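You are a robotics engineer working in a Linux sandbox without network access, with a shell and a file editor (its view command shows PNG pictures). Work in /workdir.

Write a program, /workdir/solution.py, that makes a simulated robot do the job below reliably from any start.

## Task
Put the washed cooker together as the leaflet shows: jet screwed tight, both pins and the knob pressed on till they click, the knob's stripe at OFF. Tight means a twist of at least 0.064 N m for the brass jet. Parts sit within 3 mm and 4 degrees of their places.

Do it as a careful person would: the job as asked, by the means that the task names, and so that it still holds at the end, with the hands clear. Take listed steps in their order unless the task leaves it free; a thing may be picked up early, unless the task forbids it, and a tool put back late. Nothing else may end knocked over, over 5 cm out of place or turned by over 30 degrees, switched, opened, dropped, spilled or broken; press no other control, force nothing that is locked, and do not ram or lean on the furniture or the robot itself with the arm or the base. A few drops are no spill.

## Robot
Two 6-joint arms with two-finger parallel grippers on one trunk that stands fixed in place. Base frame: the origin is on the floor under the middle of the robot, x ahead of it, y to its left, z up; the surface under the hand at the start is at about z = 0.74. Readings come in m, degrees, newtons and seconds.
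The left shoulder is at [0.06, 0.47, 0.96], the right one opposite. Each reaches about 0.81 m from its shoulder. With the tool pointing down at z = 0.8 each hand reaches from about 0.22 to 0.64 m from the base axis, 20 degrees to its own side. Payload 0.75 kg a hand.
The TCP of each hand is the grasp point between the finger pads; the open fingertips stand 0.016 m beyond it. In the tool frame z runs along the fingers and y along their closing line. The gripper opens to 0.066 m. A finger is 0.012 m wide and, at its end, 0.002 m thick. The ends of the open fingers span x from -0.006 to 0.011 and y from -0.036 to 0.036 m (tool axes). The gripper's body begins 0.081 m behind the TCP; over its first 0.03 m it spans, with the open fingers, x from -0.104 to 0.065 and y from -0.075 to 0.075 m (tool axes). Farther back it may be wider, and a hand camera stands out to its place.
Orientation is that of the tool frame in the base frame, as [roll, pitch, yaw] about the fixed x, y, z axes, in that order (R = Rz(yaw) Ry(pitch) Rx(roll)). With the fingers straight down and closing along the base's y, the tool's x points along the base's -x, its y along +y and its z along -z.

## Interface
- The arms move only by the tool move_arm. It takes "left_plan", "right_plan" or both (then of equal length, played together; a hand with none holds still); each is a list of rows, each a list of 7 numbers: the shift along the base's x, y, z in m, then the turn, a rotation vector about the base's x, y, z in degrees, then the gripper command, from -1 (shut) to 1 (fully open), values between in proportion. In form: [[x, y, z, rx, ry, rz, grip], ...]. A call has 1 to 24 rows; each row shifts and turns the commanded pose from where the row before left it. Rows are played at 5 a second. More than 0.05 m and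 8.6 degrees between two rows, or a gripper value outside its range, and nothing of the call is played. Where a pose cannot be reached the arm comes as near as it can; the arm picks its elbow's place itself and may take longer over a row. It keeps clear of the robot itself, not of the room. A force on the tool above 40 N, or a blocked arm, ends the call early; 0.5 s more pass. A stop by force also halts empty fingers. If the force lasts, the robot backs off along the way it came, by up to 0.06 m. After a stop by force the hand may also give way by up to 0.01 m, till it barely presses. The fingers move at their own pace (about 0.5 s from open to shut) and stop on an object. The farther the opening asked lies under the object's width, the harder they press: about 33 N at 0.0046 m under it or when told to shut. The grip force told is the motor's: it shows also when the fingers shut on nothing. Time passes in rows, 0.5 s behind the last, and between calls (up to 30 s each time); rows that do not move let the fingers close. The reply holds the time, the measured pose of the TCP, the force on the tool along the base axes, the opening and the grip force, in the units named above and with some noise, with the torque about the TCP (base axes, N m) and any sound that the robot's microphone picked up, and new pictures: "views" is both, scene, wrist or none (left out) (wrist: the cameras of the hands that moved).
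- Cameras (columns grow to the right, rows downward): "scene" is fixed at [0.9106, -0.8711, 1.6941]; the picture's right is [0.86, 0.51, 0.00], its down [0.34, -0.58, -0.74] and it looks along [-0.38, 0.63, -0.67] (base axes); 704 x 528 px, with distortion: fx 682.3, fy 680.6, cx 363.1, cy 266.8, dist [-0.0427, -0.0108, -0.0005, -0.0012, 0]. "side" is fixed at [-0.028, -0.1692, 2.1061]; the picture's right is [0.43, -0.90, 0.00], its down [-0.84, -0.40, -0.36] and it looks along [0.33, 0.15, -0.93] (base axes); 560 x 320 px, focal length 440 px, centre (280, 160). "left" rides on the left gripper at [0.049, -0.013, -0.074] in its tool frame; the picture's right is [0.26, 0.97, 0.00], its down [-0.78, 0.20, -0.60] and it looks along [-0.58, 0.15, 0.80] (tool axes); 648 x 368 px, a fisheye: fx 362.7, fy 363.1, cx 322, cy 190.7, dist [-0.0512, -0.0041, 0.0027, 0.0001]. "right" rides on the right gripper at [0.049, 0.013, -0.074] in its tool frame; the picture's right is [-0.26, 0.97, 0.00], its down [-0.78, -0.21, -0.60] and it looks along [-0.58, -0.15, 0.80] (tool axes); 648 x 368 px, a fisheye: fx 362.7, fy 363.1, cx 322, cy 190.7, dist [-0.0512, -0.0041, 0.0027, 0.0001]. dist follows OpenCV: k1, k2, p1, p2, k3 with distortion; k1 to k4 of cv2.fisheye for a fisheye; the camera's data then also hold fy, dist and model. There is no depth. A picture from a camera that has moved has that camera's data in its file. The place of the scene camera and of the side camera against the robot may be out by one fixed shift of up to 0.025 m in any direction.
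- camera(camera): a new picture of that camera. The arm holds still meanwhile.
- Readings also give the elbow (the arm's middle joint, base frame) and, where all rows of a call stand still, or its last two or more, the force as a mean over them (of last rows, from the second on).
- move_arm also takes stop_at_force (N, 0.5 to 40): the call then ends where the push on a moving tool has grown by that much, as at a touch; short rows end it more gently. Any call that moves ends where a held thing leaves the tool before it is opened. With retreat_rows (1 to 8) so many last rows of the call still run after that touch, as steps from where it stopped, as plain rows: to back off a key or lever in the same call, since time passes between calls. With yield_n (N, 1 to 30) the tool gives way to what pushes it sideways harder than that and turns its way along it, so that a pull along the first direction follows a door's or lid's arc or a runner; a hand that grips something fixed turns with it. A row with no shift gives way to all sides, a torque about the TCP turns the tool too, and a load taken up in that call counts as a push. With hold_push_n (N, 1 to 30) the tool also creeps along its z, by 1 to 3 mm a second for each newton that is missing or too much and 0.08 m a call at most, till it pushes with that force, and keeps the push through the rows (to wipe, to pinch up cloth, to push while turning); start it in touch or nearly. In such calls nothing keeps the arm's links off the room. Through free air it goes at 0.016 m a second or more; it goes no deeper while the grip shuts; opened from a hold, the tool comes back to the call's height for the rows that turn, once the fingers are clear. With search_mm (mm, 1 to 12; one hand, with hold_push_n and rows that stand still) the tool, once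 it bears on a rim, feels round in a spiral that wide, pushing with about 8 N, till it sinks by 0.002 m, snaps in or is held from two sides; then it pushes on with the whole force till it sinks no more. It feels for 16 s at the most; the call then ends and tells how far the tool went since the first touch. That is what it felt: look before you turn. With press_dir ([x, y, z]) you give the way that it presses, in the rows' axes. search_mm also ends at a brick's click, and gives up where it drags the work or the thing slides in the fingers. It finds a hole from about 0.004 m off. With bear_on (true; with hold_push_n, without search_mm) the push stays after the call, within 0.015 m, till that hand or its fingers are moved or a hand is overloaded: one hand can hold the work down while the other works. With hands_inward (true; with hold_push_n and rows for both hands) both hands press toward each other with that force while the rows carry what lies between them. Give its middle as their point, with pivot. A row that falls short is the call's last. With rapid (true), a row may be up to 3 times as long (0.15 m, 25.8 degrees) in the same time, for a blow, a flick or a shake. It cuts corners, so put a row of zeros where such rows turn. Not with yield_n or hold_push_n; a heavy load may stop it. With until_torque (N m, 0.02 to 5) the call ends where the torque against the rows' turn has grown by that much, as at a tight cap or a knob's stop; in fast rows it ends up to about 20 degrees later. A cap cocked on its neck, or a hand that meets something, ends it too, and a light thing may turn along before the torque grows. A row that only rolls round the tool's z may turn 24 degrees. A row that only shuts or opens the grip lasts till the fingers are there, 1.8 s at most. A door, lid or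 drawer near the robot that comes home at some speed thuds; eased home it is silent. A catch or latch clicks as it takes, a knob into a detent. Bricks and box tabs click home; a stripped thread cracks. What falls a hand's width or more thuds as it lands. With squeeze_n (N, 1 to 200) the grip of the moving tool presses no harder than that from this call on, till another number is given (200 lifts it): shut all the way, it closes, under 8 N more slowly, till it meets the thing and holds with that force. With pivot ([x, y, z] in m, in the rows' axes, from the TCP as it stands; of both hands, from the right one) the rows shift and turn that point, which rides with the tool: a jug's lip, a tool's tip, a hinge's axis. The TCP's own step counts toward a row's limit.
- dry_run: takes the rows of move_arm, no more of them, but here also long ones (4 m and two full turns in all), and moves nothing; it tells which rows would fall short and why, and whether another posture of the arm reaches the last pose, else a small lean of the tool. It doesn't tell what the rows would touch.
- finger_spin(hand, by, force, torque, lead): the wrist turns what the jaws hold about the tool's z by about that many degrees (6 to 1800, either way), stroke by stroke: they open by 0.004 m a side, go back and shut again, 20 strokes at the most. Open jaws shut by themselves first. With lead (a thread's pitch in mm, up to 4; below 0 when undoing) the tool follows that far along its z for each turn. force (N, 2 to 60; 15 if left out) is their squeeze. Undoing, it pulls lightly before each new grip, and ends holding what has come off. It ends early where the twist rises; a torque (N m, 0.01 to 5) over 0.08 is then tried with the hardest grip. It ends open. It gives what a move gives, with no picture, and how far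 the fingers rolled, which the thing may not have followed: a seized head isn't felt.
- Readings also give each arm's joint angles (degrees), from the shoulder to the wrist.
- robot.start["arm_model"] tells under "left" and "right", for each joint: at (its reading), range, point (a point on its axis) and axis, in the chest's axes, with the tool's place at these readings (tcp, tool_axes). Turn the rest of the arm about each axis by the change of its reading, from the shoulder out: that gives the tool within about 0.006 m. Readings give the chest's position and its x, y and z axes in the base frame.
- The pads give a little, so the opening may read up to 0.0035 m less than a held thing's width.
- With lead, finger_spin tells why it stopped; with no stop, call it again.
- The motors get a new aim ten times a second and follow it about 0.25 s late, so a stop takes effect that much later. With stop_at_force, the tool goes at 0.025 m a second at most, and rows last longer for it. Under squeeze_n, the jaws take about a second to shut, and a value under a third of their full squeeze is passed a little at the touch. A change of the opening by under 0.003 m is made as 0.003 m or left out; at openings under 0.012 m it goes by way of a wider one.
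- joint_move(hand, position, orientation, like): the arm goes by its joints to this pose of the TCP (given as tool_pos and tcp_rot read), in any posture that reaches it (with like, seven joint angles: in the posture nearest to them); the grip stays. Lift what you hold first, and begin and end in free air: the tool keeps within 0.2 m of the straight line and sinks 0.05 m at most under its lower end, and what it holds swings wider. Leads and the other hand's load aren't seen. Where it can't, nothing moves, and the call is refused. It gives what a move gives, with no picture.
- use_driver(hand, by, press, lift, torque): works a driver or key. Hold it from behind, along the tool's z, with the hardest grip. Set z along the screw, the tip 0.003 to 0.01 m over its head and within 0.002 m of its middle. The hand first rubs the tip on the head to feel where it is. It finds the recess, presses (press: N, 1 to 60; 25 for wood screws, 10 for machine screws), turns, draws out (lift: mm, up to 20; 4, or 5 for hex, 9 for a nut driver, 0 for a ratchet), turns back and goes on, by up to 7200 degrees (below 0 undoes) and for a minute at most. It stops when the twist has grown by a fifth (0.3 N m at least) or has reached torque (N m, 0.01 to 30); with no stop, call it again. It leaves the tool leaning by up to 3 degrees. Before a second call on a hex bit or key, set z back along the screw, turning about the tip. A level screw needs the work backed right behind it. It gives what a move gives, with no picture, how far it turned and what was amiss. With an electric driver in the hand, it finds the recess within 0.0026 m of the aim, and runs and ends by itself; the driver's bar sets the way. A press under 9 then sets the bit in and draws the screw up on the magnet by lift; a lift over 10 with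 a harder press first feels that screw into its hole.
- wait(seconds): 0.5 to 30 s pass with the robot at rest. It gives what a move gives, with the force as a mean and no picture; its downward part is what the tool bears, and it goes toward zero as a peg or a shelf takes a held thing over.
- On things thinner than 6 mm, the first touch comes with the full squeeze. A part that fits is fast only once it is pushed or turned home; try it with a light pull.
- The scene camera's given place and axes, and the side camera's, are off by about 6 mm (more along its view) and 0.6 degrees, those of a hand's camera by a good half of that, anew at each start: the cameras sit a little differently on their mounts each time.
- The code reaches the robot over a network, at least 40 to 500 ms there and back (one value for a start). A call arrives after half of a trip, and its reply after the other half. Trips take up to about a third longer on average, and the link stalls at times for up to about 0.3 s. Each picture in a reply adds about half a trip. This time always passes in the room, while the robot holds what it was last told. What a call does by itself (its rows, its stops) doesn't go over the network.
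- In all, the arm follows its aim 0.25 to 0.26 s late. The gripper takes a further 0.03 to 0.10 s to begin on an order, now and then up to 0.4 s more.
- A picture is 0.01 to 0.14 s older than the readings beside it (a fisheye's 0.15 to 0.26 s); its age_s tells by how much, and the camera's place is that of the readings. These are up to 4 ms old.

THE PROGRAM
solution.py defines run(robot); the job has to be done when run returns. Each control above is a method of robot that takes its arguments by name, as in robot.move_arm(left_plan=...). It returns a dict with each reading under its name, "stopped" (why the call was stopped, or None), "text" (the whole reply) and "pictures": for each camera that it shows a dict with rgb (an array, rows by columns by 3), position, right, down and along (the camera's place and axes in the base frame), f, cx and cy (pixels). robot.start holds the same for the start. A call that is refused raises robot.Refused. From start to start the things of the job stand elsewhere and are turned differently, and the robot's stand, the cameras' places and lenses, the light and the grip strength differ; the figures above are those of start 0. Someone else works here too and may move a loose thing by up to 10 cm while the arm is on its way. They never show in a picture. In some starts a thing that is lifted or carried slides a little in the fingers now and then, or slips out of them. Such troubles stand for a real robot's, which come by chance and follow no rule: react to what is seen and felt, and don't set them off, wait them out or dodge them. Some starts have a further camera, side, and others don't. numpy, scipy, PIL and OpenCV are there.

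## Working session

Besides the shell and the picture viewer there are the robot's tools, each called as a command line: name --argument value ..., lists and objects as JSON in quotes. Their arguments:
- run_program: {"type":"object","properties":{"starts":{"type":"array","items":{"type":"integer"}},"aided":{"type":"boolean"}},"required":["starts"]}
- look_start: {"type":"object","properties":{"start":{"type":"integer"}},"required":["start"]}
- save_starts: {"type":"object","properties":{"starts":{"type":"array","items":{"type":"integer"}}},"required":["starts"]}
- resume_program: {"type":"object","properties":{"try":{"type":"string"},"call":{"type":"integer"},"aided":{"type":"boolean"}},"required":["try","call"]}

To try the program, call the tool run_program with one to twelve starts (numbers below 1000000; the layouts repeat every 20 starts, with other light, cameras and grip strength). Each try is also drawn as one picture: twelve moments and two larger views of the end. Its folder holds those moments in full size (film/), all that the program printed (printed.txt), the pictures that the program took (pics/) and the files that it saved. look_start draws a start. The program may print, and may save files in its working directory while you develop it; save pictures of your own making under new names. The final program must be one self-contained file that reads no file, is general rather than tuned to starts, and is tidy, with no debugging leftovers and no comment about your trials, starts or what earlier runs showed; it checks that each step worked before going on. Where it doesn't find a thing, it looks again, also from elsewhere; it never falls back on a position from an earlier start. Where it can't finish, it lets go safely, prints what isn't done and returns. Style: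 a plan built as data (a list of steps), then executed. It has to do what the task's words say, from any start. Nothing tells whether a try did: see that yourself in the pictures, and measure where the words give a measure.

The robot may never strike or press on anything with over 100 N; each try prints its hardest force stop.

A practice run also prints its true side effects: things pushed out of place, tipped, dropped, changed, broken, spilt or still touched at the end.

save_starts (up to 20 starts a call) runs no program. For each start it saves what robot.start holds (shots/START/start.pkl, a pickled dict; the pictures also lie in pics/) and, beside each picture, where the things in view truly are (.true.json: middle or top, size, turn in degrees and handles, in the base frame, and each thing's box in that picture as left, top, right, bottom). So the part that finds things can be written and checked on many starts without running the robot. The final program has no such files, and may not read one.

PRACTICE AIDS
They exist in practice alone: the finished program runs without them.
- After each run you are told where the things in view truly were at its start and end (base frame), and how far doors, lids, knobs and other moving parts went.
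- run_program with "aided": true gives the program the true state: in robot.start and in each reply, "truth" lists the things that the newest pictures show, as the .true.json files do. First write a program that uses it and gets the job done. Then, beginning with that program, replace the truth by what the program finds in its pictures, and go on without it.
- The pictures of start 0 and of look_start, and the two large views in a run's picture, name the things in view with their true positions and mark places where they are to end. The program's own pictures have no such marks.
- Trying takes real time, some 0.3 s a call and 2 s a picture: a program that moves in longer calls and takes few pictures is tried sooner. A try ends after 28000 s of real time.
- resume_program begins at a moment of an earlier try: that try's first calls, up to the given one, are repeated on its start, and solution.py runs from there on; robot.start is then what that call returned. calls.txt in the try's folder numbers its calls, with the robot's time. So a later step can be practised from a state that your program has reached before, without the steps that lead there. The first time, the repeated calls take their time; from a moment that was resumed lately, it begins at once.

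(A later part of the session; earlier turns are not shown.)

```bash
cd /workdir; cat src/d_*.py src/e_*.py
```

```text
# ---------------------------------------------------------------- the arms

JOINTS = [0, 1, 3, 4, 5, 6]
STIFFNESS = np.array([43, 290, 240, 10.4, 40, 10.4])        # N m / rad
FRICTION = np.array([0.3, 0.6, 0.28, 0.2, 0.2, 0.4]) * DEG  # how far a moving joint trails its command
FADE = np.array([0.5, 1, 1, 1, 1, 1])                       # the soft waist loses that lead when it stops
FULL_OPENING = 66 * MM
REACH = 0.588                                               # shoulder to wrist, the elbow still bent
HAND = 0.2                                                  # wrist to TCP
SIGHT = np.array([14, 0, 15]) * MM                          # tool frame: a point amid the camera's free view
# How far the arm may differ from its readings: its height, joint zeros, joint sag per N m, the tool's seat.
ERROR_SIZE = np.r_[4 * MM, np.array([1, 1, 3, 3, 3, 0.08, 0.15, 0.5]) * DEG, spread(1.5, 1.5, 1.5, 0.3, 0.3, 0.3)]


def hand_axes(azimuth, lean=0.0):
    """Fingers down, leaning toward the azimuth; they close across it, level."""
    return about("z", azimuth) @ about("y", 180 - lean)


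class Chain:
    """An arm's kinematics, as read or corrected by its calibrated errors."""

    def __init__(self, model, chest):
        self.zero = np.array(model["at"])[JOINTS] * DEG
        self.limits = np.array(model["range"])[JOINTS] * DEG
        self.axes = unit(np.array(model["axis"])[JOINTS])
        self.points = np.array(model["point"])[JOINTS] + chest
        self.tool = frame(np.array(model["tcp"]) + chest, squared_up(model["tool_axes"]).T)
        self.shoulder = self.points[1]

    def links(self, joints):
        pose, axes, points = np.eye(4), [], []
        for axis, point, angle in zip(self.axes, self.points, joints - self.zero):
            axes.append(pose[:3, :3] @ axis)
            points.append(carry(pose, point))
            turn = spin(axis * angle)
            pose = pose @ frame(point - turn @ point, turn)
        pose, axes, points = pose @ self.tool, np.array(axes), np.array(points)
        return pose, np.c_[np.cross(axes, pose[:3, 3] - points), axes].T, points

    def weight_torques(self, joints):
        """Roughly what the arm's weight puts on the shoulder, the elbow and the wrist."""
        pose, jacobian, points = self.links(joints)
        masses = [(points[1] + points[2]) / 2, points[3], (points[4] + pose[:3, 3]) / 2]
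        return np.array([sum(np.cross(mass - points[joint], -8.5 * UP) @ jacobian[3:, joint] for mass in masses[k:])
                         for k, joint in enumerate((1, 2, 4))])

    def pose(self, joints, errors=None):
        if errors is None:
            return self.links(joints)[0]
        true = joints + np.r_[0, errors[1:6]]
        true[[1, 2, 4]] += errors[6:9] * self.weight_torques(joints)
        return shifted(self.links(true)[0], errors[0] * UP) @ frame(errors[9:12], spin(errors[12:]))

    def triangle(self, wrist):
        """The arm's bearing, the upper arm's rise and the elbow's angle that put the wrist at this point."""
        upper, fore = np.linalg.norm(np.diff(self.points[[1, 2, 4]], axis=0), axis=1)
        way = wrist - self.shoulder
        span = np.clip(np.linalg.norm(way), 0.05, 0.99 * (upper + fore))
        return np.array([heading(way) * DEG * self.axes[0, 2],
                         -np.arctan2(way[2], flat(way)) - np.arccos((upper ** 2 + span ** 2 - fore ** 2) / (2 * upper * span)),
                         -np.arccos((upper ** 2 + fore ** 2 - span ** 2) / (2 * upper * fore))])

    def solve(self, pose, errors):
        """The joints that put the tool at this pose, elbow up and wrist bent down; None if there are none."""
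        joints = np.zeros(6)
        joints[:3] = self.zero[:3] + self.triangle(pose[:3, 3] - HAND * pose[:3, 2]) - self.triangle(self.points[4])
        straight, jacobian, _ = self.links(joints)
        basis = np.c_[jacobian[3:, 3], jacobian[3:, 4], np.cross(jacobian[3:, 3], jacobian[3:, 4])]
        joints[3:] = Rotation.from_matrix(basis.T @ pose[:3, :3] @ straight[:3, :3].T @ basis).as_euler("XYX")
        for _ in range(15):
            miss = gap(self.pose(joints, errors), pose)
            if np.linalg.norm(miss) < 2e-5:
                inside = (joints > self.limits[:, 0] + 3 * DEG) & (joints < self.limits[:, 1] - 3 * DEG)
                return joints if inside.all() and joints[2] > 20 * DEG and joints[4] > 8 * DEG else None
            jacobian = self.links(joints)[1]
            step = np.linalg.solve(jacobian.T @ jacobian + 1e-6 * np.eye(6), jacobian.T @ miss)
            joints = joints + step * min(1, 0.3 / abs(step).max())
            joints[2] = max(joints[2], 15 * DEG)
        return None


class Arm:
    """One arm and its camera. Poses are true ones; the joints are steered to make up for their errors."""

    def __init__(self, robot, side):
        self.robot, self.side = robot, side
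        self.chain = Chain(robot.start["arm_model"][side], np.array(robot.start["chest position"]))
        self.errors, self.heard = np.zeros(15), ""
        self.read(robot.start)
        picture = robot.start["pictures"][side]
        camera = frame(picture["position"], squared_up([picture[k] for k in ("right", "down", "along")]).T)
        self.mount = inverse(self.chain.pose(self.joints)) @ camera
        self.grip = FULL_OPENING
        self.bias = np.array([0, -0.3, -0.2, 0, 0, 0]) * DEG     # what the command needs beyond friction and push
        self.drag, self.push = np.zeros(6), np.zeros(6)
        self.take_command()

    def read(self, reply):
        self.reply = reply
        coarse = np.array(reply[self.side + "_joint angles"])[JOINTS] * DEG
        told = frame(reply[self.side + "_tool_pos"],
                     Rotation.from_euler("xyz", reply[self.side + "_tcp_rot"], degrees=True).as_matrix())
        pose, jacobian, _ = self.chain.links(coarse)
        trust = 1 / spread(0.06, 0.06, 0.06, 0.04, 0.04, 0.04)
        self.joints = coarse + np.linalg.lstsq(np.r_[jacobian * trust[:, None], np.eye(6) / (0.04 * DEG)],
                                               np.r_[gap(pose, told) * trust, np.zeros(6)], rcond=None)[0]
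        self.opening = reply[self.side + "_opening"]
        self.heard += str(reply.get("heard", ""))

    @property
    def tool(self):
        return self.chain.pose(self.joints, self.errors)

    @property
    def aim(self):
        return self.chain.pose(self.goal, self.errors)

    def take_command(self):
        """Sets the robot's commanded pose to a known one, where the hand is now (in free air)."""
        self.goal, self.command = self.joints, self.chain.pose(self.joints + self.bias)
        angles = np.round(Rotation.from_matrix(self.command[:3, :3]).as_euler("xyz", degrees=True), 1)
        self.command = frame(np.round(self.command[:3, 3], 4),
                             Rotation.from_euler("xyz", angles, degrees=True).as_matrix())
        self.read(self.robot.joint_move(hand=self.side, position=self.command[:3, 3].tolist(),
                                        orientation=angles.tolist(),
                                        like=np.insert(self.joints / DEG, 2, 0).tolist()))

    def play(self, route, push=None, **options):
        """Takes the joints along a route, a row a point, while the hand's push grows to the given wrench."""
        grip = float(np.clip(2 * self.grip / FULL_OPENING - 1, -1, 1))
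        pushes = np.linspace(self.push, np.zeros(6) if push is None else push, len(route) + 1)[1:]
        rows, poses = [], [self.command]
        for joints, self.push in zip(route, pushes):
            self.drag = np.clip(FADE * self.drag + (joints - self.goal) / (0.1 * DEG), -1, 1)
            self.goal = joints
            self.order = (joints + self.bias + FRICTION * self.drag
                          + self.chain.links(joints)[1].T @ self.push / STIFFNESS)
            pose = self.chain.pose(self.order)
            size = gap(poses[-1], pose)
            pieces = int(max(np.linalg.norm(size[:3]) / 0.045, np.linalg.norm(size[3:]) / (8 * DEG))) + 1
            for left in range(pieces, 0, -1):
                twist = gap(poses[-1], pose) / left
                row = np.r_[np.round(twist[:3], 4), np.round(twist[3:] / DEG, 1)]
                poses.append(nudged(poses[-1], row * ([1] * 3 + [DEG] * 3)))
                rows.append(row.tolist() + [grip])
        for first in range(0, len(rows), 24):
            self.read(self.robot.move_arm(**{self.side + "_plan": rows[first:first + 24]}, **options))
            self.command = poses[min(first + 24, len(rows))]
            if self.reply["stopped"] or "out of reach" in self.reply["text"]:
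                self.goal, self.command, self.push = self.joints, self.chain.pose(self.joints), np.zeros(6)
                raise Setback(self.reply["stopped"] or f"the {self.side} arm fell short")

    def solve(self, pose):
        return self.chain.solve(pose, self.errors)

    def route(self, poses, step, start=None):
        """Joints that take the TCP along straight lines through these poses, step apart."""
        route = [self.goal if start is None else start]
        for pose in poses:
            first, last = route[-1], self.solve(pose)
            if last is None:
                raise Setback(f"the {self.side} arm cannot reach {np.round(pose[:3, 3], 3)}")
            here = self.chain.pose(first, self.errors)
            twist = gap(here, pose)
            count = 1 + int(max(np.linalg.norm(twist[:3]) / step, np.linalg.norm(twist[3:]) / min(8 * step, 7 * DEG),
                                abs(last - first).max() / (9 * DEG)))
            for share in np.arange(1, count) / count:
                blend = first + share * (last - first)
                axes = self.chain.pose(blend, self.errors)[:3, :3]
                straight = self.solve(frame(here[:3, 3] + share * twist[:3], axes))
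                route.append(blend if straight is None else straight)
            route.append(last)
        return route[1:]

    def move(self, *poses, step=25 * MM, linger=0):
        route = self.route(poses, step)
        self.play(route + route[-1:] * linger)

    def rest(self, rows=1, **options):
        self.play([self.goal] * rows, **{"push": self.push, **options})

    def set_grip(self, opening, **options):
        self.grip = opening
        self.rest(3, **options)

    def swoop(self, pose, *onward):
        """Comes down onto a pose at a slant, always the same way so that friction repeats, and goes on."""
        aside = about("z", self.azimuth(pose[:3, 3])) @ [-7 * MM, 8 * MM, 15 * MM]
        route = self.route([shifted(pose, aside)], 12 * MM)
        route += self.route([pose], 2.5 * MM, route[-1])
        self.play(route + (self.route(onward, 1.2 * MM, route[-1]) or route[-1:] * 2))

    def settle(self, pose, within=1.5 * MM, least=1):
        """Swoops onto a pose in free air and trims the commands, till the pose is met."""
        weights = np.array([1, 1, 1, HAND, HAND, HAND])
        for attempt in range(1, 8):
            self.swoop(pose)
            miss = gap(self.tool, pose) * weights
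            good = flat(miss) < within and abs(miss[2]) < 1.5 * within and flat(miss[3:]) < DEG * HAND
            if good and least == 1:
                return
            jacobian = self.chain.links(self.joints)[1] * weights[:, None]
            step = np.linalg.solve(jacobian.T @ jacobian + 0.02 ** 2 * np.eye(6), jacobian.T @ miss)
            gain = np.clip(np.linalg.norm(miss[:3]) / (3 * MM), 0.9 / attempt, 0.9)
            self.bias = np.clip(self.bias + gain * step, -3 * DEG, 3 * DEG)
            if good and attempt >= least:
                return

    def sink(self, pose, beyond=0.0):
        """Comes straight down onto a pose, or beyond it, trimming the drift. Tells how high over it the hand stops."""
        trim, height = np.zeros(3), self.tool[2, 3] - pose[2, 3]
        for level in np.linspace(height, -beyond, 2 + int(abs(height + beyond) / (4 * MM)))[1:]:
            self.move(shifted(pose, level * UP + trim), step=1.5 * MM)
            miss = pose[:3, 3] + level * UP - self.tool[:3, 3]
            if miss[2] < -5 * MM:
                break
            trim = np.clip(trim + 0.7 * miss * (abs(miss) > 0.6 * MM), -3 * MM, 3 * MM)
        return self.tool[2, 3] - pose[2, 3]

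    def rise(self, height):
        self.move(shifted(self.aim, height * UP), step=6 * MM)

    def relax(self):
        """Stops pressing on what the hand touches."""
        self.goal, self.drag = self.joints, np.zeros(6)
        self.rest(2, push=None)

    def azimuth(self, point):
        return heading(point - self.chain.shoulder)

    def stretch(self, pose):
        return np.linalg.norm(pose[:3, 3] - HAND * pose[:3, 2] - self.chain.shoulder)

    def reaches(self, pose, margin=0.0):
        """Whether the arm takes this pose with its elbow and its wrist still well bent."""
        if self.stretch(pose) > REACH - margin:
            return False
        joints = self.solve(pose)
        return joints is not None and joints[4] > 22 * DEG and abs(joints[[3, 5]]).max() < 150 * DEG

    def viewpoint(self, point, distance, lean=0, aside=0, roll=0):
        """A pose from which the camera sees the point just clear of the fingertips, leaning more if it must."""
        eye = self.mount[:3, 3]
        for more in range(lean, 56, 3):
            axes = about("z", self.azimuth(point) + aside) @ about("x", roll) @ hand_axes(0, more)
            pose = frame(point - axes @ (eye + unit(SIGHT - eye) * distance), axes)
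            if self.reaches(pose, 8 * MM):
                return pose
        return None

    def look(self):
        view = View(self.robot.camera(camera=self.side)["pictures"][self.side], self.tool @ self.mount)
        view.tool, view.joints, view.opening = self.tool, self.joints, self.opening
        view.mask_fingers(view.tool, view.opening)
        return view


# ---------------------------------------------------------------- the cooker and its parts (mm)

TABLE = 0.74
TRAY, BLOCK = TABLE + 4 * MM, TABLE + 9 * MM    # where the feet of the parts and of the pins stand
COOKER_TOP = TABLE + 69.5 * MM
WHITE_SOCKET, COPPER_SOCKET, SPINDLE = (-37, 37), (-37, -37), (-130, -88.3)
# The cooker's frame lies on its top, in the middle of the burner; x points to the back and to OFF.
BURNER = [Round(0, 3.6, 62.1, bore=37, rims="TB"), Round(0, 2.8, 62, bore=36, rims="t"),
          Round(-17.3, 0, 62, bore=35.15, rims="b"), Round(-17.1, -11.4, 9, rims="TBS")]
TOP = Prism(0, 0, box(-171.7, 104.3, -138, 138), rims="T")
COOKER = BURNER + [
    TOP, Round(-11.4, -3.6, 2.5, rims="S"),
    Round(0.4, 4.3, 8.15, at=SPINDLE, rims="TB"), Round(4.3, 18.5, 3, at=SPINDLE, rims="S"),
    Round(18.5, 19.7, 3, top=1.9, at=SPINDLE, rims="T")] + [
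    solid for at in (WHITE_SOCKET, COPPER_SOCKET) for solid in (Round(4.6, 11.45, 6.65, bore=2.7, at=at, rims="BtS"),
                                                                Round(11.45, 12, 6.9, bore=3.8, at=at, rims="T"))]
BODY = [Prism(-68, -18, box(-172, 105, -147, 147)), Round(-18, 0, 140, bore=36), Prism(-18, 0, box(-172, -40, -140, 140))]
WORK_PLACE = np.array([0.48, 0, COOKER_TOP])
# Distance (mm), lean, azimuth and roll (degrees) of the hand for the pictures that calibrate an arm.
CALIBRATION_VIEWS = [(300, 0, 0, 0), (330, 24, 0, 0), (240, 0, -30, 10), (220, 36, -28, 0), (190, 0, 0, -12),
                     (230, 0, 30, 0), (220, 36, 28, 0), (180, 39, 0, 0), (165, 0, 0, 8)]


class Part:
    """A loose part. Its frame lies under its middle; seat is that point on the finished cooker.

    entry is its height over the seat where it first meets its mate, width its size between the fingers, tip the
    fingertips' height over its foot, and period the turn after which it looks the same (0 if it is round).
    """

    def __init__(self, name, side, solids, seat, entry, width, tip, period=0, turns=range(0, 360, 12), aside=0, ahead=0,
                 stands=TRAY, swing=0, dip=0, play=3):
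        self.name, self.side, self.solids, self.period, self.stands = name, side, solids, period, stands
        self.seat, self.entry, self.width, self.tip = np.array(seat) * MM, entry * MM, width * MM, tip * MM
        self.turns, self.aside, self.ahead, self.swing, self.play = turns, aside * MM, ahead * MM, swing, play
        self.dip = dip
        self.opening = min(self.width + 16 * MM, FULL_OPENING)
        self.height = max(solid.high for solid in solids)
        self.radius = max(solid.radius for solid in solids)


JET = Part("brass jet", "right", [
    Prism(0, 16.7, polygon(7.5, 6), "brass"), Round(16.7, 20, 6.5, top=3.8, colour="brass", rims="T")],
    seat=(0, 0, -9.5), entry=6.6, width=13, tip=4, period=60, turns=range(0, 360, 60), swing=36)
TUBE = Part("mixing tube", "right", [
    Round(0, 33.4, 12.5, bore=9.5, colour=None), Round(33.4, 33.4, 9.5, colour="shade", rims="")],
    seat=(0, 0, -17.4), entry=27, width=25, tip=19)
SENSOR = Part("flame sensor", "left", [
    Round(0, 7.2, 2.5, colour=None, rims="BS"), Round(7.2, 22.7, 4.3, colour="copper"),
    Round(22.7, 32, 2.1, top=1.1, colour="copper", rims="S")],
    seat=(*COPPER_SOCKET, 5), entry=7, width=8.6, tip=11, stands=BLOCK, play=0.3)
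SPARK = Part("spark pin", "left", [
    Round(0, 7.9, 2.5, colour=None, rims="BS"), Round(7.9, 23.3, 5.25, colour="white"),
    Round(23.3, 32, 0.7, colour=None, rims="S")],
    seat=(*WHITE_SOCKET, 5), entry=7, width=10, tip=11, stands=BLOCK, play=0.3)
HEAD = Part("burner head", "right", [
    Round(0, 7, 33, bore=13, colour=None, rims=""), Round(7, 10.8, 41.7, bore=12.8, rims="Tt"),
    Round(10.8, 21, 23.7, bore=12.8, rims="TB"), Round(21, 23.2, 23.7, top=22.5, bore=13, rims="Tt")],
    seat=(0, 0, -2.6), entry=19, width=47, tip=13)
CROWN = Part("burner crown", "right", [
    Round(0.5, 2.95, 37.2, bore=25, colour=None, rims="TBb"), Round(2.95, 8.3, 37.2, 25, 28.9, colour="brass", rims="T"),
    Round(8.3, 20.6, 29.05, bore=24.9, colour=None, rims="TS"), Round(20.6, 21.1, 29.05, 24.9, 28.5, colour="brass", rims="t")],
    seat=(0, 0, 8.3), entry=13, width=58, tip=9)
CAP = Part("burner cap", "right", [
    Round(0, 6.2, 21, colour=None, rims=""), Round(6.2, 12.4, 29.5, colour=None, rims="TB"),
    Round(12.4, 15.4, 29.5, top=27.4, colour="enamel", rims="T")],
    seat=(0, 0, 23), entry=6, width=59, tip=5)
RING = Part("drip ring", "right", [
    Round(0, 17, 87.2, bore=84.7, rims="TBtS"), Round(0, 1.4, 85, bore=63.2, rims="Tt")],
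    seat=(0, 0, 0), entry=30, width=2, tip=4.5, aside=86)
COLLAR = Part("knob collar", "left", [
    Round(0, 2, 24.7, bore=11, colour=None, rims="B"), Round(2, 6.7, 25, bore=9, colour="red", rims="Tb"),
    Round(6.7, 9.2, 25, top=23.3, bore=8.85, colour="red", rims="Tt")],
    seat=(*SPINDLE, 0), entry=21, width=50, tip=2)
KNOB = Part("knob", "left", [
    Round(0, 9.8, 18.8, colour="black"), Prism(9.8, 24.5, box(-18.3, 18.3, -5.2, 5.2), "black"),
    Prism(24.5, 24.5, box(4.3, 16.8, -1.9, 1.9), "white", rims="T")],
    seat=(*SPINDLE, 9.2), entry=11, width=10.4, tip=13, period=360, turns=(0, 180))
SUPPORT = Part("pan support", "left", [Round(0.5, 10.9, 93.9, bore=88.6, colour="black", rims="TBtb")] + [
    solid for yaw in range(0, 360, 90) for solid in (Prism(48, 59.5, box(40, 98.5, -2.7, 2.7, yaw), "black"),
                                                     Prism(3, 48, box(90.5, 98.5, -2.7, 2.7, yaw), None, rims="S"))],
    seat=(0, 0, 0), entry=19, width=5.4, tip=44, period=90, turns=(0, 90, 180, 270), ahead=-48, dip=6)
PARTS = [RING, SUPPORT, HEAD, CROWN, CAP, COLLAR, KNOB, TUBE, JET, SENSOR, SPARK]
```

```bash
cd /workdir; cat src/f_*.py src/g_*.py src/h_*.py
```

```text
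# ---------------------------------------------------------------- calibration

def fit_mount(views, mount):
    """The camera's true place on the hand, from pictures of its own fingers."""
    def finger_edges(view, _):
        edges = [line(*ends, 1.3 * MM) for finger in on_fingers(FINGER_EDGES, view.opening) for ends in finger]
        return [np.vstack(column) for column in zip(*edges)]

    bare = [View(view.picture, mount) for view in views]
    for view, taken in zip(bare, views):
        view.opening = taken.opening
    shifts = lattice(1.2 * MM, 10 * MM, 10 * MM, 22 * MM) @ mount[:3, :3].T
    loose = np.kron(np.eye(2), mount[:3, :3]) * spread(2.5, 2.5, 5, 0.12, 0.12, 0.12)
    scores = sum(view.scan(*finger_edges(view, None), shifts, 2.5) for view in bare)
    fits = [fit_edges(bare, finger_edges, np.eye(4), loose, (5, 4, 3, 2, 2), start=frame(shifts[k]))
            for k in peaks(shifts, scores, 2.5 * MM, 6)]
    best = max(fits, key=lambda fit: fit.matched)
    return inverse(best.pose) @ mount


def redness(colours):
    return (colours[..., 0] - colours[..., 1]) / (colours.sum(-1) + 30)


def spot_cooker(view, near, within):
    """Looks for the cooker in one picture: first its well, then the copper socket beside it."""
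    guesses = []
    for tile in lattice(60 * MM, within + 29 * MM, within + 29 * MM, 0):
        pose = upright(near + tile)
        points, ways = outline(BURNER, pose, view.eye, 5 * MM)
        shifts = lattice(2.5 * MM, 30 * MM, 30 * MM, 0)
        for lift in (-12, 0, 12):
            lifted = shifts + unit(view.eye - pose[:3, 3]) * lift * MM
            scores = view.scan(carry(pose, points), ways, lifted, 2.5)
            guesses.append(np.r_[pose[:3, 3] + lifted[scores.argmax()], scores.max()])
    guesses, fits = np.array(guesses), []
    for k in peaks(guesses[:, :3], guesses[:, 3], 8 * MM, 4):
        poses = [upright(guesses[k, :3], yaw) for yaw in range(0, 360, 3)]
        sockets = np.array([carry(pose, np.r_[COPPER_SOCKET, 9] * MM) for pose in poses])
        smooth = cv2.GaussianBlur(view.image * view.free[..., None], (0, 0), 4)
        pose = poses[redness(sample(smooth, view.project(sockets))).argmax()]
        fits.append(fit_shape([view], COOKER, pose, spread(8, 8, 8, 2, 2, 3), (10, 8, 8, 6, 6, 4, 4, 3, 2)))
    return max(fits, key=lambda fit: fit.matched)


class Survey:
    """Where the cooker stands for one arm and how that arm errs, fitted to its sightings of the cooker."""

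    def __init__(self, arm):
        self.arm, self.sightings, self.cooker = arm, [], None

    def add(self, view, fit):
        lever = np.eye(6)
        lever[:3, 3:] = np.cross(fit.pose[:3, 3] - view.tool[:3, 3], np.eye(3))
        noise = lever @ np.diag(spread(0.25, 0.25, 0.25, 0.07, 0.07, 0.07) ** 2) @ lever.T
        weights = np.linalg.inv(np.linalg.cholesky(np.linalg.inv(fit.information + np.eye(6)) + noise))
        self.sightings.append((view.joints, inverse(view.tool) @ fit.pose, weights))

        def cooker(x):
            return upright([x[15], x[16], COOKER_TOP], x[17])

        def misses(x):
            seen = [weights @ gap(cooker(x), self.arm.chain.pose(joints, x[:15]) @ relative)
                    for joints, relative, weights in self.sightings]
            return np.concatenate([miss / (1 + miss @ miss / 25) ** 0.25 for miss in seen] + [x[:15] / ERROR_SIZE])

        start = np.r_[self.arm.errors, fit.pose[:2, 3], yaw_of(fit.pose)]
        result = least_squares(misses, start, x_scale=np.r_[ERROR_SIZE, 5 * MM, 5 * MM, 1], max_nfev=15)
        self.arm.errors, self.cooker, self.misses = result.x[:15], cooker(result.x), result.fun

    def sight(self, view):
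        """Adds what a picture shows of the cooker, if it does."""
        fit = Fit(None)
        if len(self.sightings) >= 2:
            fit = fit_shape([view], COOKER, self.cooker, spread(4, 4, 4, 1, 1, 1), (8, 6, 4, 3, 2, 2))
        if fit.share < 0.5:
            near = (WORK_PLACE, 150 * MM) if self.cooker is None else (self.cooker[:3, 3], 50 * MM)
            fit = max(fit, spot_cooker(view, *near), key=lambda fit: fit.matched)
        if fit.share > 0.4 and fit.matched > 100:
            self.add(view, fit)

    @property
    def sound(self):
        """Whether enough sightings agree with each other."""
        return len(self.sightings) >= 6 and np.sqrt(np.mean(self.misses[:-15] ** 2)) < 1.5


# ---------------------------------------------------------------- finding parts

def judge(views, part, fit):
    """Rates a fit by its edges, its colours and how much of the part shows."""
    whole = max(len(edges_of(part.solids)(view, fit.pose)[0]) for view in views)
    colour = max(view.colour_match(part.solids, fit.pose)[0] for view in views)
    fit.merit = fit.share * min(1, 0.3 + colour) * min(1, 2 * fit.expected / whole)
    return fit


def refine(views, part, pose, rise=1.5):
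    """Fits a part that rests near this pose, trying each way it can be turned."""
    if part.period and tilt_of(pose) < 45:
        shifts, guesses = lattice(1 * MM, 3 * MM, 3 * MM, 0), []
        for yaw in np.arange(0, part.period, max(3, part.period / 36)):
            turned = pose @ upright((0, 0, 0), yaw)
            points, ways = edges_of(part.solids)(views[-1], turned)
            scores = views[-1].scan(carry(turned, points), ways @ turned[:3, :3].T, shifts, 1.0)
            guesses.append(np.r_[shifts[scores.argmax()], yaw, scores.max()])
        guesses = np.array(guesses)
        starts = [shifted(pose @ upright((0, 0, 0), guesses[k, 3]), guesses[k, :3])
                  for k in peaks(guesses[:, 3:4], guesses[:, 4], part.period / 5, 3)]
    else:
        starts = [pose]
    sigma = spread(3, 3, rise, 0.3, 0.3, 5 if part.period or tilt_of(pose) > 45 else 0)
    return max((judge(views, part, fit_shape(views, part.solids, start, sigma, (4, 3, 2.5, 2))) for start in starts),
               key=lambda fit: fit.merit)


def spot(view, part, guess, within, vacant):
    """The best match for a part in one picture, among vacant places level with the guess and within reach of it."""
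    half, guesses = min(within, 45 * MM), []
    for tile in lattice(2 * half, within + half - MM, within + half - MM, 0):
        pose = shifted(guess, tile)
        pixel = np.linalg.norm(view.eye - pose[:3, 3]) / view.focal[0]
        shifts = lattice(2.5 * pixel, half, half, 0)
        shown = view.sees(carry(pose, [0, 0, part.height]) + shifts) | (part.radius > 30 * MM)
        shifts = shifts[shown & vacant(part, pose[:3, 3] + shifts)]
        if len(shifts) and pixel < 1.7 * MM and view.sees(carry(pose, lattice(half, half, half, 0))).any():
            points, ways = outline(part.solids, pose, view.eye, max(4 * pixel, part.radius / 6))
            scores = view.scan(carry(pose, points), ways @ pose[:3, :3].T, shifts, 1.6)
            scores *= 0.3 + view.colour_match(part.solids, pose, shifts)
            guesses += [np.r_[tile + shifts[k], scores[k]] for k in peaks(shifts, scores, 6 * MM, 2)]
    guesses = np.array(guesses).reshape(-1, 4)
    fits = [refine([view], part, shifted(guess, guesses[k, :3]))
            for k in peaks(guesses[:, :3], guesses[:, 3], 6 * MM, min(4, len(guesses)))]
    return max(fits, key=lambda fit: fit.merit, default=Fit(guess))


# ---------------------------------------------------------------- grasping

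PAD = np.array([3, 0, 9]) * MM            # tool frame: where the pads take a part
FINGERTIP = np.array([8, 0, 15.5]) * MM   # and their lowest corner


def grasp_pose(part, foot, azimuth, lean):
    """The tool's pose for holding a part whose foot is at this point."""
    axes = hand_axes(azimuth, lean)
    between = foot + about("z", azimuth) @ [part.ahead, part.aside, part.tip]
    return frame(between - np.r_[(axes @ PAD)[:2], (axes @ FINGERTIP)[2]], axes)


def hand_points(opening):
    """Points on the outside of the fingers and the gripper's body, in the tool frame."""
    corners = FINGER_BULK[0]
    finger = np.vstack([line(corners[a], corners[b], 4 * MM)[0] for a, b in ((1, 4), (4, 6), (0, 5), (3, 8))]
                       + [corners, FINGER_BULK[1], FINGER_BULK[2]])
    body = lattice(10 * MM, 85 * MM, 75 * MM, 0) + np.array([-15, 0, -81]) * MM
    return np.vstack(on_fingers(finger, opening) + [body])


def clearance(points, things):
    """How near the points come to the table or to the things, which are pairs of solids and their pose."""
    return min([points[:, 2].min() - TABLE + 10 * MM] + [
        solid.distance(carry(inverse(pose), points)).min()
        for solids, pose in things for solid in solids if solid.high > solid.low])


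# ---------------------------------------------------------------- a hand that looks

SURVEY_AIMS = [(0.37, 0.26), (0.37, 0.44), (0.58, 0.44), (0.58, 0.24)]
CLOSE_SEARCH = (8, 6, 4, 3, 2, 2)


class Scout(Arm):
    """An arm with its own measure of where things stand. fitted gives the parts on the cooker, in its frame."""

    def __init__(self, robot, side, fitted):
        super().__init__(robot, side)
        self.sign = 1 if side == "left" else -1
        self.fitted, self.places, self.cooker = fitted, {}, None
        self.part, self.held, self.bumped = None, None, False

    def model(self, without=None):
        """The cooker as it is built so far."""
        return COOKER + [solid.moved(at) for part, at in self.fitted.items() if part is not without
                         for solid in part.solids]

    def things(self, without):
        return [(BODY + self.model(without), self.cooker)] + [
            (part.solids, pose) for part, pose in self.places.items() if part is not without]

    def raised(self, pose):
        """The pose at a height where the hand and its load pass over everything, drawn in if the arm needs it."""
        safe = COOKER_TOP + max(solid.high for solid in self.model()) + 22 * MM
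        lowest = carry(pose, hand_points(self.grip))[:, 2].min()
        if self.part:
            lowest = min(lowest, (pose @ self.held)[2, 3])
        inward = unit((self.chain.shoulder - pose[:3, 3]) * [1, 1, 0])
        options = (shifted(pose, max(0, safe - lowest) * UP + back * MM * inward) for back in range(0, 80, 4))
        return next((option for option in options if self.solve(option) is not None), pose)

    def travel(self, pose):
        self.move(self.raised(self.aim), self.raised(pose), pose, linger=1)

    def park(self):
        self.travel(frame([0.33, 0.4 * self.sign, 0.97], hand_axes(-15 * self.sign)))

    def look_at(self, point, distance, lean=0, aside=0, roll=0):
        """A picture of the point, in a list that is empty if the arm cannot get there."""
        pose = self.viewpoint(np.array(point), distance * MM, lean, aside, roll)
        if pose is None:
            return []
        self.travel(pose)
        self.rest()
        return [self.look()]

    def calibrate(self):
        """Finds the camera's place on the hand, then the cooker and the arm's errors."""
        self.travel(self.viewpoint(WORK_PLACE, 0.3))
        views = []
        for opening in (20 * MM, FULL_OPENING):
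            self.set_grip(opening)
            views.append(self.look())
        self.mount = fit_mount(views, self.mount)
        for _ in range(3):
            survey = Survey(self)
            for stand in CALIBRATION_VIEWS:
                for view in self.look_at(WORK_PLACE if survey.cooker is None else survey.cooker[:3, 3], *stand):
                    survey.sight(view)
            if survey.sound:
                self.cooker = survey.cooker
                return
        raise Setback("the cooker is not to be seen")

    def see_cooker(self, view, without=None):
        """Corrects the cooker's place by a picture; tells whether that shows it near where it was."""
        fit = fit_shape([view], self.model(without), self.cooker, spread(4, 4, 0.7, 0.2, 0.2, 0.4), CLOSE_SEARCH)
        seen = fit.share > 0.4 and fit.matched > 60
        if seen:
            self.cooker = upright([*fit.pose[:2, 3], COOKER_TOP], yaw_of(fit.pose))
        return seen

    def find_cooker(self):
        """Looks for the cooker after it may have been pushed."""
        model, shifts = self.model(), lattice(3 * MM, 110 * MM, 110 * MM, 0)
        for distance, aside in ((240, 0), (300, 25), (300, -25)):
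            for view in self.look_at(self.cooker[:3, 3], distance, aside=aside):
                view.blockers = [(self.part.solids, view.tool @ self.held)] if self.part else []
                points, ways = outline(model, self.cooker, view.eye, 8 * MM)
                scores = view.scan(carry(self.cooker, points), ways @ self.cooker[:3, :3].T, shifts, 2.5)
                starts = [self.cooker] + [shifted(self.cooker, shifts[k]) for k in peaks(shifts, scores, 10 * MM, 3)]
                fit = max((fit_shape([view], model, start, spread(8, 8, 0.7, 0.2, 0.2, 5), (14, 12, 10) + CLOSE_SEARCH)
                           for start in starts), key=lambda fit: fit.matched)
                if fit.share > 0.4 and fit.matched > 100:
                    self.cooker = upright([*fit.pose[:2, 3], COOKER_TOP], yaw_of(fit.pose))
                    return
        raise Setback("the cooker is not to be seen")

    def vacant(self, part, feet):
        """At which of these points a loose part could stand: on the cooker or beside it, and clear of the rest."""
        local, burner = carry(inverse(self.cooker), feet), self.cooker[:3, 3]
        vacant = (TOP.distance(local * [1, 1, 0]) < MM) == (local[:, 2] > -30 * MM)
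        vacant &= (abs(feet[:, 0] - 0.5) < 0.27) & (abs(feet[:, 1]) < 0.58)
        vacant &= (feet[:, 0] < burner[0] + 0.17) | (abs(feet[:, 1] - burner[1]) > 0.33)    # the leaflet
        for other, pose in self.places.items():
            if other is not part:
                apart = np.linalg.norm((feet - pose[:3, 3])[:, :2], axis=1)
                vacant &= (apart > other.radius + part.radius - 6 * MM) | (apart < other.radius - part.radius - 30 * MM)
        return vacant

    def guesses(self, views, part, near, within):
        """Where these pictures may show a part, the likeliest place first."""
        for view in views:
            view.blockers = [(BODY, self.cooker)]
        fits = [spot(view, part, upright(near), within, self.vacant) for view in views]
        fits = [fit for fit in fits if fit.merit > 0.35]
        votes = [sum(other.merit for other in fits if flat(gap(fit.pose, other.pose)) < 15 * MM) + fit.merit / 10
                 for fit in fits]
        return [fits[k].pose for k in peaks(np.array([fit.pose[:3, 3] for fit in fits]), votes, 15 * MM, len(fits))]

    def survey(self, parts, lean=-9):
        """Looks over this hand's side of the table and notes where the parts seem to be; gives the pictures."""
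        self.grip = FULL_OPENING
        views = [view for x, y in SURVEY_AIMS for view in self.look_at([x, self.sign * y, TABLE], 360, lean)]
        for part in parts:
            for pose in self.guesses(views, part, [0.5, 0.3 * self.sign, part.stands], 0.35)[:1]:
                self.places[part] = pose
        return views

    def haunts(self, part):
        """Places to look for a part: where it was, what shows round there, then what shows anywhere."""
        if part in self.places:
            last = self.places.pop(part)
            yield last
            views = self.look_at(last[:3, 3], 300) + self.look_at(last[:3, 3], 270, aside=30)
            for level in (part.stands, COOKER_TOP):
                yield from self.guesses(views, part, [*last[:2, 3], level], 0.14)
        for lean in (-9, 12):
            yield from self.guesses(self.survey([], lean), part, [0.5, 0.3 * self.sign, part.stands], 0.35)
            views = self.look_at(self.cooker[:3, 3], 330, lean)
            yield from self.guesses(views, part, self.cooker[:3, 3], 0.18)

    def find(self, part):
        """Finds a loose part and measures its place from close by; gives that picture."""
        self.grip = FULL_OPENING
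        for guess in self.haunts(part):
            for _ in range(2):
                for view in self.look_at(carry(guess, [0, 0, part.height / 2]), 260 if part.radius > 50 * MM else 170):
                    view.blockers = [(self.model(part), self.cooker)]
                    fit = spot(view, part, guess, 30 * MM, self.vacant)
                    if fit.merit > 0.5 and flat(gap(guess, fit.pose)) < 20 * MM:
                        self.places[part] = fit.pose
                        return view
                    guess = fit.pose if fit.merit > 0.5 else None
                if guess is None:
                    break
        raise Setback(f"the {part.name} is not to be seen")
```

```bash
cd /workdir; cat src/i_*.py src/j_*.py
```

```text
# ---------------------------------------------------------------- a hand that carries

class Hand(Scout):
    """Picks parts up and carries them. held is the part's pose in the tool frame, facing the hand's azimuth at its goal."""

    def seat(self, part):
        """A part's pose on the finished cooker."""
        pose = self.cooker @ frame(part.seat)
        return upright(pose[:3, 3], self.azimuth(pose[:3, 3]) - part.turns[0]) if part.swing else pose

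    def ways(self, part, pose, lean, things, swing=0, dip=0):
        """The turns of the hand against a part in this pose that are within reach and clear, with their costs."""
        foot, points, found = pose[:3, 3], hand_points(part.opening), {}
        for turn in part.turns:
            azimuth = yaw_of(pose) + turn
            off = abs(wrap(azimuth - self.azimuth(foot)))
            grasps = [grasp_pose(part, foot, azimuth + more, lean) for more in {-swing, 0, swing}]
            grasps += [grasp_pose(part, foot + part.entry * UP, azimuth, lean - dip)] if dip else []
            if off < 145 and all(map(self.reaches, grasps)) and self.reaches(shifted(grasps[0], (part.entry + 15 * MM) * UP)):
                room = min(clearance(carry(grasp, points), things) for grasp in grasps)
                if room > MM:
                    found[turn] = 0.15 * off + 3 * max(0, 8 - room / MM)
        return found

    def plan(self, part, start, goal, doubt=lambda azimuth: 0):
        """The easiest way to take a part from start to goal: its cost, the lean, and the hand's turn at each end."""
        best, things = (np.inf, None, None, None), self.things(part)
        for lean in range(0, 49, 3):
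            places = self.ways(part, goal, lean, things, part.swing, part.dip) if lean < best[0] else {}
            for first, cost in (self.ways(part, start, lean, things) if places else {}).items():
                cost += lean + doubt(yaw_of(start) + first)
                for last, more in places.items():
                    if cost + more < best[0] and (not part.period or (first - last) % part.period == 0):
                        best = cost + more, lean, first, last
        return best

    def doubt(self, view, part, failed):
        """Rates the azimuths for a grasp by the edges (a tray's rim) under low fingertips, and by failed grasps."""
        zone = lattice(2 * MM, 9 * MM, 8 * MM, 0) + [0, part.opening / 2 + 8 * MM, 8 * MM]
        view.blockers = [(part.solids, self.places[part])]

        def doubt(azimuth):
            between = upright(self.places[part][:3, 3], azimuth) @ frame([part.ahead, part.aside, 0])
            clutter = max(view.clutter(carry(between, zone * [1, side, 1])) for side in (1, -1))
            return 60 * clutter * (part.tip < 10 * MM) + 30 * sum(abs(wrap(azimuth - old, 180)) < 25 for old in failed)
        return doubt

    def pick(self, view, part, lean, turn, failed):
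        """Takes a part that the view has just shown, and lifts it. failed collects the azimuths of grasps that miss."""
        def grasp():
            return grasp_pose(part, self.places[part][:3, 3], yaw_of(self.places[part]) + turn, lean)

        self.grip, above = part.opening, (part.height - part.tip + 6 * MM) * UP
        self.travel(shifted(grasp(), above + 20 * MM * UP))
        self.settle(shifted(grasp(), above), 1 * MM)
        close, view.blockers = self.look(), []
        sigma = spread(3, 3, 2, 0.3, 0.3, 4 if part.period else 0)
        if fit_shape([close], part.solids, self.places[part], sigma).share < 0.4:
            raise Setback(f"the {part.name} has been moved")
        self.places[part] = fit_shape([view, close], part.solids, self.places[part], sigma).pose
        failed.append(yaw_of(self.places[part]) + turn)
        if self.sink(grasp()) > 3 * MM:
            raise Setback(f"the fingers met something beside the {part.name}")
        self.set_grip(0, squeeze_n=200)
        self.rest(3)
        if not -5 * MM < self.opening - part.width < 2.5 * MM:
            raise Setback(f"the fingers missed the {part.name}")
        failed.pop()
        # The pads centre the part and turn it square to themselves.
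        meant, shown = inverse(grasp()) @ self.places[part], inverse(self.tool) @ self.places[part]
        self.part, self.held = part, nudged(meant, gap(meant, shown) * [1, 0, 1, 0, 1, 0])
        self.origin = self.places.pop(part)[:3, 3], heading(self.tool[:3, 1]) - 90
        self.lift()
        self.move(self.raised(self.aim), step=12 * MM, linger=1)
        self.rest()
        self.see_held(self.look())

    def lift(self):
        """Takes the held part straight up, with a growing pull if it sits fast."""
        self.relax()
        height = self.tool[2, 3]
        self.rise(12 * MM)
        for force in range(2, 26, 3):
            if self.tool[2, 3] > height + 6 * MM:
                return
            self.rest(2, push=np.r_[force * UP, 0, 0, 0])
        self.let_go()
        raise Setback("the part does not come off")

    def see_held(self, view):
        """Corrects the held part's pose by a picture, as it may have slid or swung between the pads."""
        part, tool, pose = self.part, view.tool, view.tool @ self.held
        if part.radius < part.width / 2 + 2 * MM:     # the fingers hide none of it
            view = View(view.picture, view.pose)
        swing = 4 if self.bumped else 1 if part.radius > 22 * MM else 0.2
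        snug = hinged(pose, carry(tool, PAD), view.pose[:3, :3], tool[:3, :3]) * spread(0.7, 0.7, 0.3, 0.3, swing, 0.3)
        fit = fit_shape([view], part.solids, pose, snug)
        if fit.share < 0.65:
            loose = hinged(pose, carry(tool, PAD), np.eye(3), tool[:3, :3]) * spread(0.7, 0.7, 4, 0.5, 8, 1)
            starts = [nudged(pose, loose @ [0, 0, slid, 0, swung, 0]) for slid in range(-2, 2) for swung in range(-2, 3)]
            other = max((fit_shape([view], part.solids, pose, loose, start=start) for start in starts),
                        key=lambda fit: fit.share)
            fit = other if other.share > 1.25 * fit.share else fit
        if fit.share < 0.25:
            raise Setback(f"the {part.name} is not to be seen in the hand")
        self.held, self.bumped = inverse(tool) @ fit.pose, False

    def over(self, foot, turned=0.0, dip=0.0):
        """The tool's pose that holds the part with its foot at this point, as upright as the arm's reach allows."""
        grasp = inverse(self.held)
        facing = upright(foot, yaw_of(self.cooker) + self.facing + turned)
        poses = [facing @ frame(axes=about("y", dip - tilt) @ about("z", 90 - heading(grasp[:3, 1]))) @ grasp for tilt in range(0, 15, 2)]
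        return next((pose for pose in poses if self.stretch(pose) < REACH + 6 * MM), poses[0])

    @property
    def foot(self):
        return (self.tool @ self.held)[:3, 3]

    def bring(self, at, height):
        """Carries the part to a height over a point of the cooker, and measures both anew; gives that point."""
        for _ in range(2):
            self.travel(self.over(carry(self.cooker, at) + height * UP))
            self.rest()
            view = self.look()
            self.see_held(view)
            view.blockers = [(self.part.solids, view.tool @ self.held)]
            if self.see_cooker(view):
                return carry(self.cooker, at)
            self.find_cooker()
        return carry(self.cooker, at)

    def back_off(self, height):
        self.bumped = True
        self.relax()
        self.rise(height)

    def leave(self, part):
        """Opens the fingers and takes them straight up."""
        self.relax()
        self.set_grip(part.opening)
        self.rise(part.height - part.tip + 8 * MM)

    def let_go(self):
        part, self.part = self.part, None
        self.places[part] = upright(self.foot, yaw_of(self.tool @ self.held))
        self.leave(part)

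    def put_back(self):
        """Sets the part down where it was taken from."""
        foot, azimuth = self.origin
        self.facing = azimuth - yaw_of(self.cooker)
        self.travel(self.over(foot + 15 * MM * UP))
        self.sink(self.over(foot), 3 * MM)
        self.let_go()

    def recover(self):
        """Gets clear after a setback. The hand keeps a part that it still holds."""
        lost = "left the tool" in self.reply["text"]
        self.relax()
        if self.part and (lost or self.opening < self.part.width - 5 * MM):
            self.places[self.part] = upright([*self.foot[:2], self.part.stands])
            self.part = None
        if not self.part:
            self.set_grip(min(max(self.grip, self.opening + 12 * MM), FULL_OPENING))
        self.move(self.raised(self.aim), step=8 * MM)

    def inspect(self, part):
        """Looks from two sides at a part just fitted, and gives its pose on the cooker."""
        seat, views = self.seat(part), []
        self.grip = FULL_OPENING
        for aside in (-35, 35, 0, -18, 18):
            if len(views) < (3 if part.play < 1 else 2):
                views += self.look_at(carry(seat, [0, 0, part.height / 2]), 240 if part.radius > 50 * MM else 150, aside=aside)
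        model = self.model(part)
        for view in views:
            view.blockers = [(part.solids, seat)]
            fit = fit_shape([view], model, self.cooker, spread(3, 3, 0.7, 0.2, 0.2, 0.7), CLOSE_SEARCH)
            view.pose, view.blockers = self.cooker @ inverse(fit.pose) @ view.pose, [(model, self.cooker)]
        sigma = hinged(seat, carry(seat, part.entry * UP) if part.play < 1 else seat[:3, 3], np.eye(3), np.eye(3))
        sigma *= spread(part.play, part.play, part.play, 5, 5, 5 if part.period else 0)
        return max((fit_shape(views, part.solids, seat, sigma, CLOSE_SEARCH, shifted(seat, high * UP))
                    for high in np.linspace(0, part.entry, 4)), key=lambda fit: fit.matched)


# ---------------------------------------------------------------- ways of fitting a part

# Where to aim a part in turn (mm outward and to the left). A leaning hand slides outward on what it meets.
NUDGES = np.array([(-0.4, 0, 0), (-1.4, 0, 0), (0.8, 0, 0), (-0.4, 1.2, 0), (-0.4, -1.2, 0)]) * MM
DAB = 4.5 * MM            # how far below its first touch a part is aimed
TIGHT = 0.08              # N m


def lower(hand, at, entry):
    """Sets the held part down on a point of the cooker, trying beside it if the part stays high."""
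    for nudge in NUDGES:
        foot = hand.bring(at, entry + 12 * MM)
        aim = foot + about("z", hand.azimuth(foot)) @ nudge
        hand.settle(hand.over(aim + (entry + 3 * MM) * UP), 0.8 * MM)
        height = hand.sink(hand.over(aim), beyond=2 * MM)
        if height < (4 if hand.part is CAP else 3) * MM:
            hand.let_go()
            return
        hand.back_off(entry + 8 * MM - height)
    raise Setback(f"the {hand.part.name} does not go down")


def dab(hand, point):
    """Swoops the held part's foot onto a point and bears on it. Gives where the foot ends: out, left, up."""
    axes = about("z", hand.azimuth(point))
    hand.swoop(hand.over(point + 0.3 * MM * UP), hand.over(point - DAB * UP))
    if flat(hand.foot - point) < 2.2 * MM:
        hand.rest(3, push=np.r_[-4 * UP, 0, 0, 0])
    return axes.T @ (hand.foot - point)


def clicked(hand):
    return "snap" in hand.heard or "click" in hand.heard


def land(hand, part):
    """Gets the held part to sink into its narrow mate, searching round the spot while it stays on the rim."""
    grid = lattice(0.25, 3, 3, 0)
    belief = np.exp(-(((grid + [0.25, 0, 0]) / [1, 0.7, 1]) ** 2).sum(1) / 2)
    catches = np.exp(-((grid[:, None] - grid) ** 2).sum(2) / 0.9 ** 2)
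    for attempt in range(12):
        mouth = hand.bring(part.seat, part.entry + 15 * MM) + part.entry * UP
        hand.settle(hand.over(mouth + 3 * MM * UP), 0.9 * MM, 1 if attempt else 3)
        axes, aim = about("z", hand.azimuth(mouth)), grid[(catches @ belief).argmax()] * MM
        hand.heard = ""
        miss = dab(hand, mouth + axes @ aim) + aim
        if miss[2] < -2.2 * MM or clicked(hand):
            return
        for slid in (0, 1):
            belief *= 1 - 0.7 * np.exp(-(np.linalg.norm((grid - miss / MM + [slid, 0, 0])[:, :2], axis=1) / 0.9) ** 4)
        hand.back_off(8 * MM)
    raise Setback(f"the {part.name} does not find its seat")


def set_down(hand, part):
    lower(hand, part.seat, part.entry)


def hinge_on(hand, part):
    """Sets a wide ring over its snug mate like a lid: the far edge first, then drawn back against it and levelled."""
    for aside in (0, 1.5, -1.5, 3, -3):
        foot = hand.bring(part.seat, part.entry + 22 * MM)
        axes = about("z", yaw_of(hand.cooker) + hand.facing)

        def pose(ahead, over, dip):
            return hand.over(foot + axes @ [ahead, aside, over] * MM + part.entry * UP, dip=dip)

        hand.settle(pose(3, 15, part.dip), 1 * MM)
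        hand.move(pose(3, 3, part.dip), pose(-2.5, 3, part.dip), pose(-2.5, -7, 0), step=1.5 * MM)
        height = hand.foot[2] - foot[2]
        if height < part.entry - 3 * MM:
            height = hand.sink(hand.over(foot), beyond=2 * MM)
        if height < 4 * MM:
            hand.let_go()
            return
        hand.back_off(part.entry + 12 * MM - height)
    raise Setback(f"the {part.name} does not go down")


def press_on(hand, part):
    """Sets the part into its mate and pushes, harder and harder, till it clicks."""
    land(hand, part)
    hand.play(hand.route([shifted(hand.aim, (DAB - part.entry) * UP)], 2 * MM), hand.push)
    height = hand.foot[2]
    for force in range(6, 34, 3):
        if clicked(hand):
            hand.let_go()
            return
        if hand.foot[2] < height - part.entry - 2 * MM:
            break
        hand.rest(2, push=np.r_[-force * UP, 0, 0, 0])
    hand.back_off(part.entry + 5 * MM)
    raise Setback(f"the {part.name} does not click")


def reach_for(hand, part):
    """Brings the open fingers round a part on the cooker. Gives the tool's pose for each turn from there."""
    seat, things = hand.seat(part), hand.things(part)
    options = [(lean + cost, lean, turn) for lean in range(0, 49, 3)
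               for turn, cost in hand.ways(part, seat, lean, things, part.swing).items()
               if abs(wrap(yaw_of(seat) + turn - hand.azimuth(seat[:3, 3]))) < 25]
    if not options:
        raise Setback(f"the {part.name} is out of reach")
    _, lean, turn = min(options)

    def grasp(more):
        return grasp_pose(part, seat[:3, 3], yaw_of(seat) + turn + more, lean)

    hand.grip, above = part.opening, (part.height - part.tip + 6 * MM) * UP
    hand.travel(shifted(grasp(0), above + 15 * MM * UP))
    hand.rest()
    hand.see_cooker(hand.look())
    seat[:3, 3] = hand.seat(part)[:3, 3]
    hand.settle(shifted(grasp(0), above), 0.8 * MM)
    if hand.sink(grasp(0)) > 3 * MM:
        raise Setback(f"the fingers met something beside the {part.name}")
    return grasp


def straighten(hand, part):
    """A pin has play in its socket and stays as it is left. A pinch sets it upright along the fingers' closing line."""
    reach_for(hand, part)
    hand.relax()
    hand.set_grip(0, squeeze_n=200)
    hand.rest(2)
    hand.leave(part)


def thread_on(hand, part):
    """Sets the jet on its stud and turns it into the thread."""
    land(hand, part)
    foot = hand.foot
    hand.move(*[hand.over(foot - 1.5 * MM * UP, turn) for turn in np.linspace(0, -part.swing, 6)[1:]])
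    hand.let_go()


def stroke(hand, grasp, first):
    """Grips the jet anew at this turn of the hand and screws it on; tells whether the twist grew to TIGHT."""
    def arc(start, end):
        return hand.route([grasp(turn) for turn in np.linspace(start, end, 2 + int(abs(end - start) / 7))[1:]], 25 * MM)

    hand.grip = 24 * MM
    hand.play([hand.goal] * 2 + arc(wrap(heading(hand.aim[:3, 1]) - heading(grasp(0)[:3, 1])), first))
    hand.set_grip(0, squeeze_n=24)
    if abs(hand.opening - JET.width) > 3 * MM:
        raise Setback(f"the fingers missed the {JET.name}")
    try:
        hand.play(arc(first, -JET.swing), until_torque=TIGHT)
    except Setback as stop:
        if "torque" in str(stop):
            return True
        raise
    return False


def tighten(hand, part):
    """Screws the jet down till it has stood fast against three strokes."""
    grasp, stops = reach_for(hand, part), 0
    for count in range(36):
        stops += stroke(hand, grasp, part.swing - 8 * (count % 3))
        if stops == 3:
            hand.leave(part)
            return
    raise Setback(f"the {part.name} does not get tight")
```

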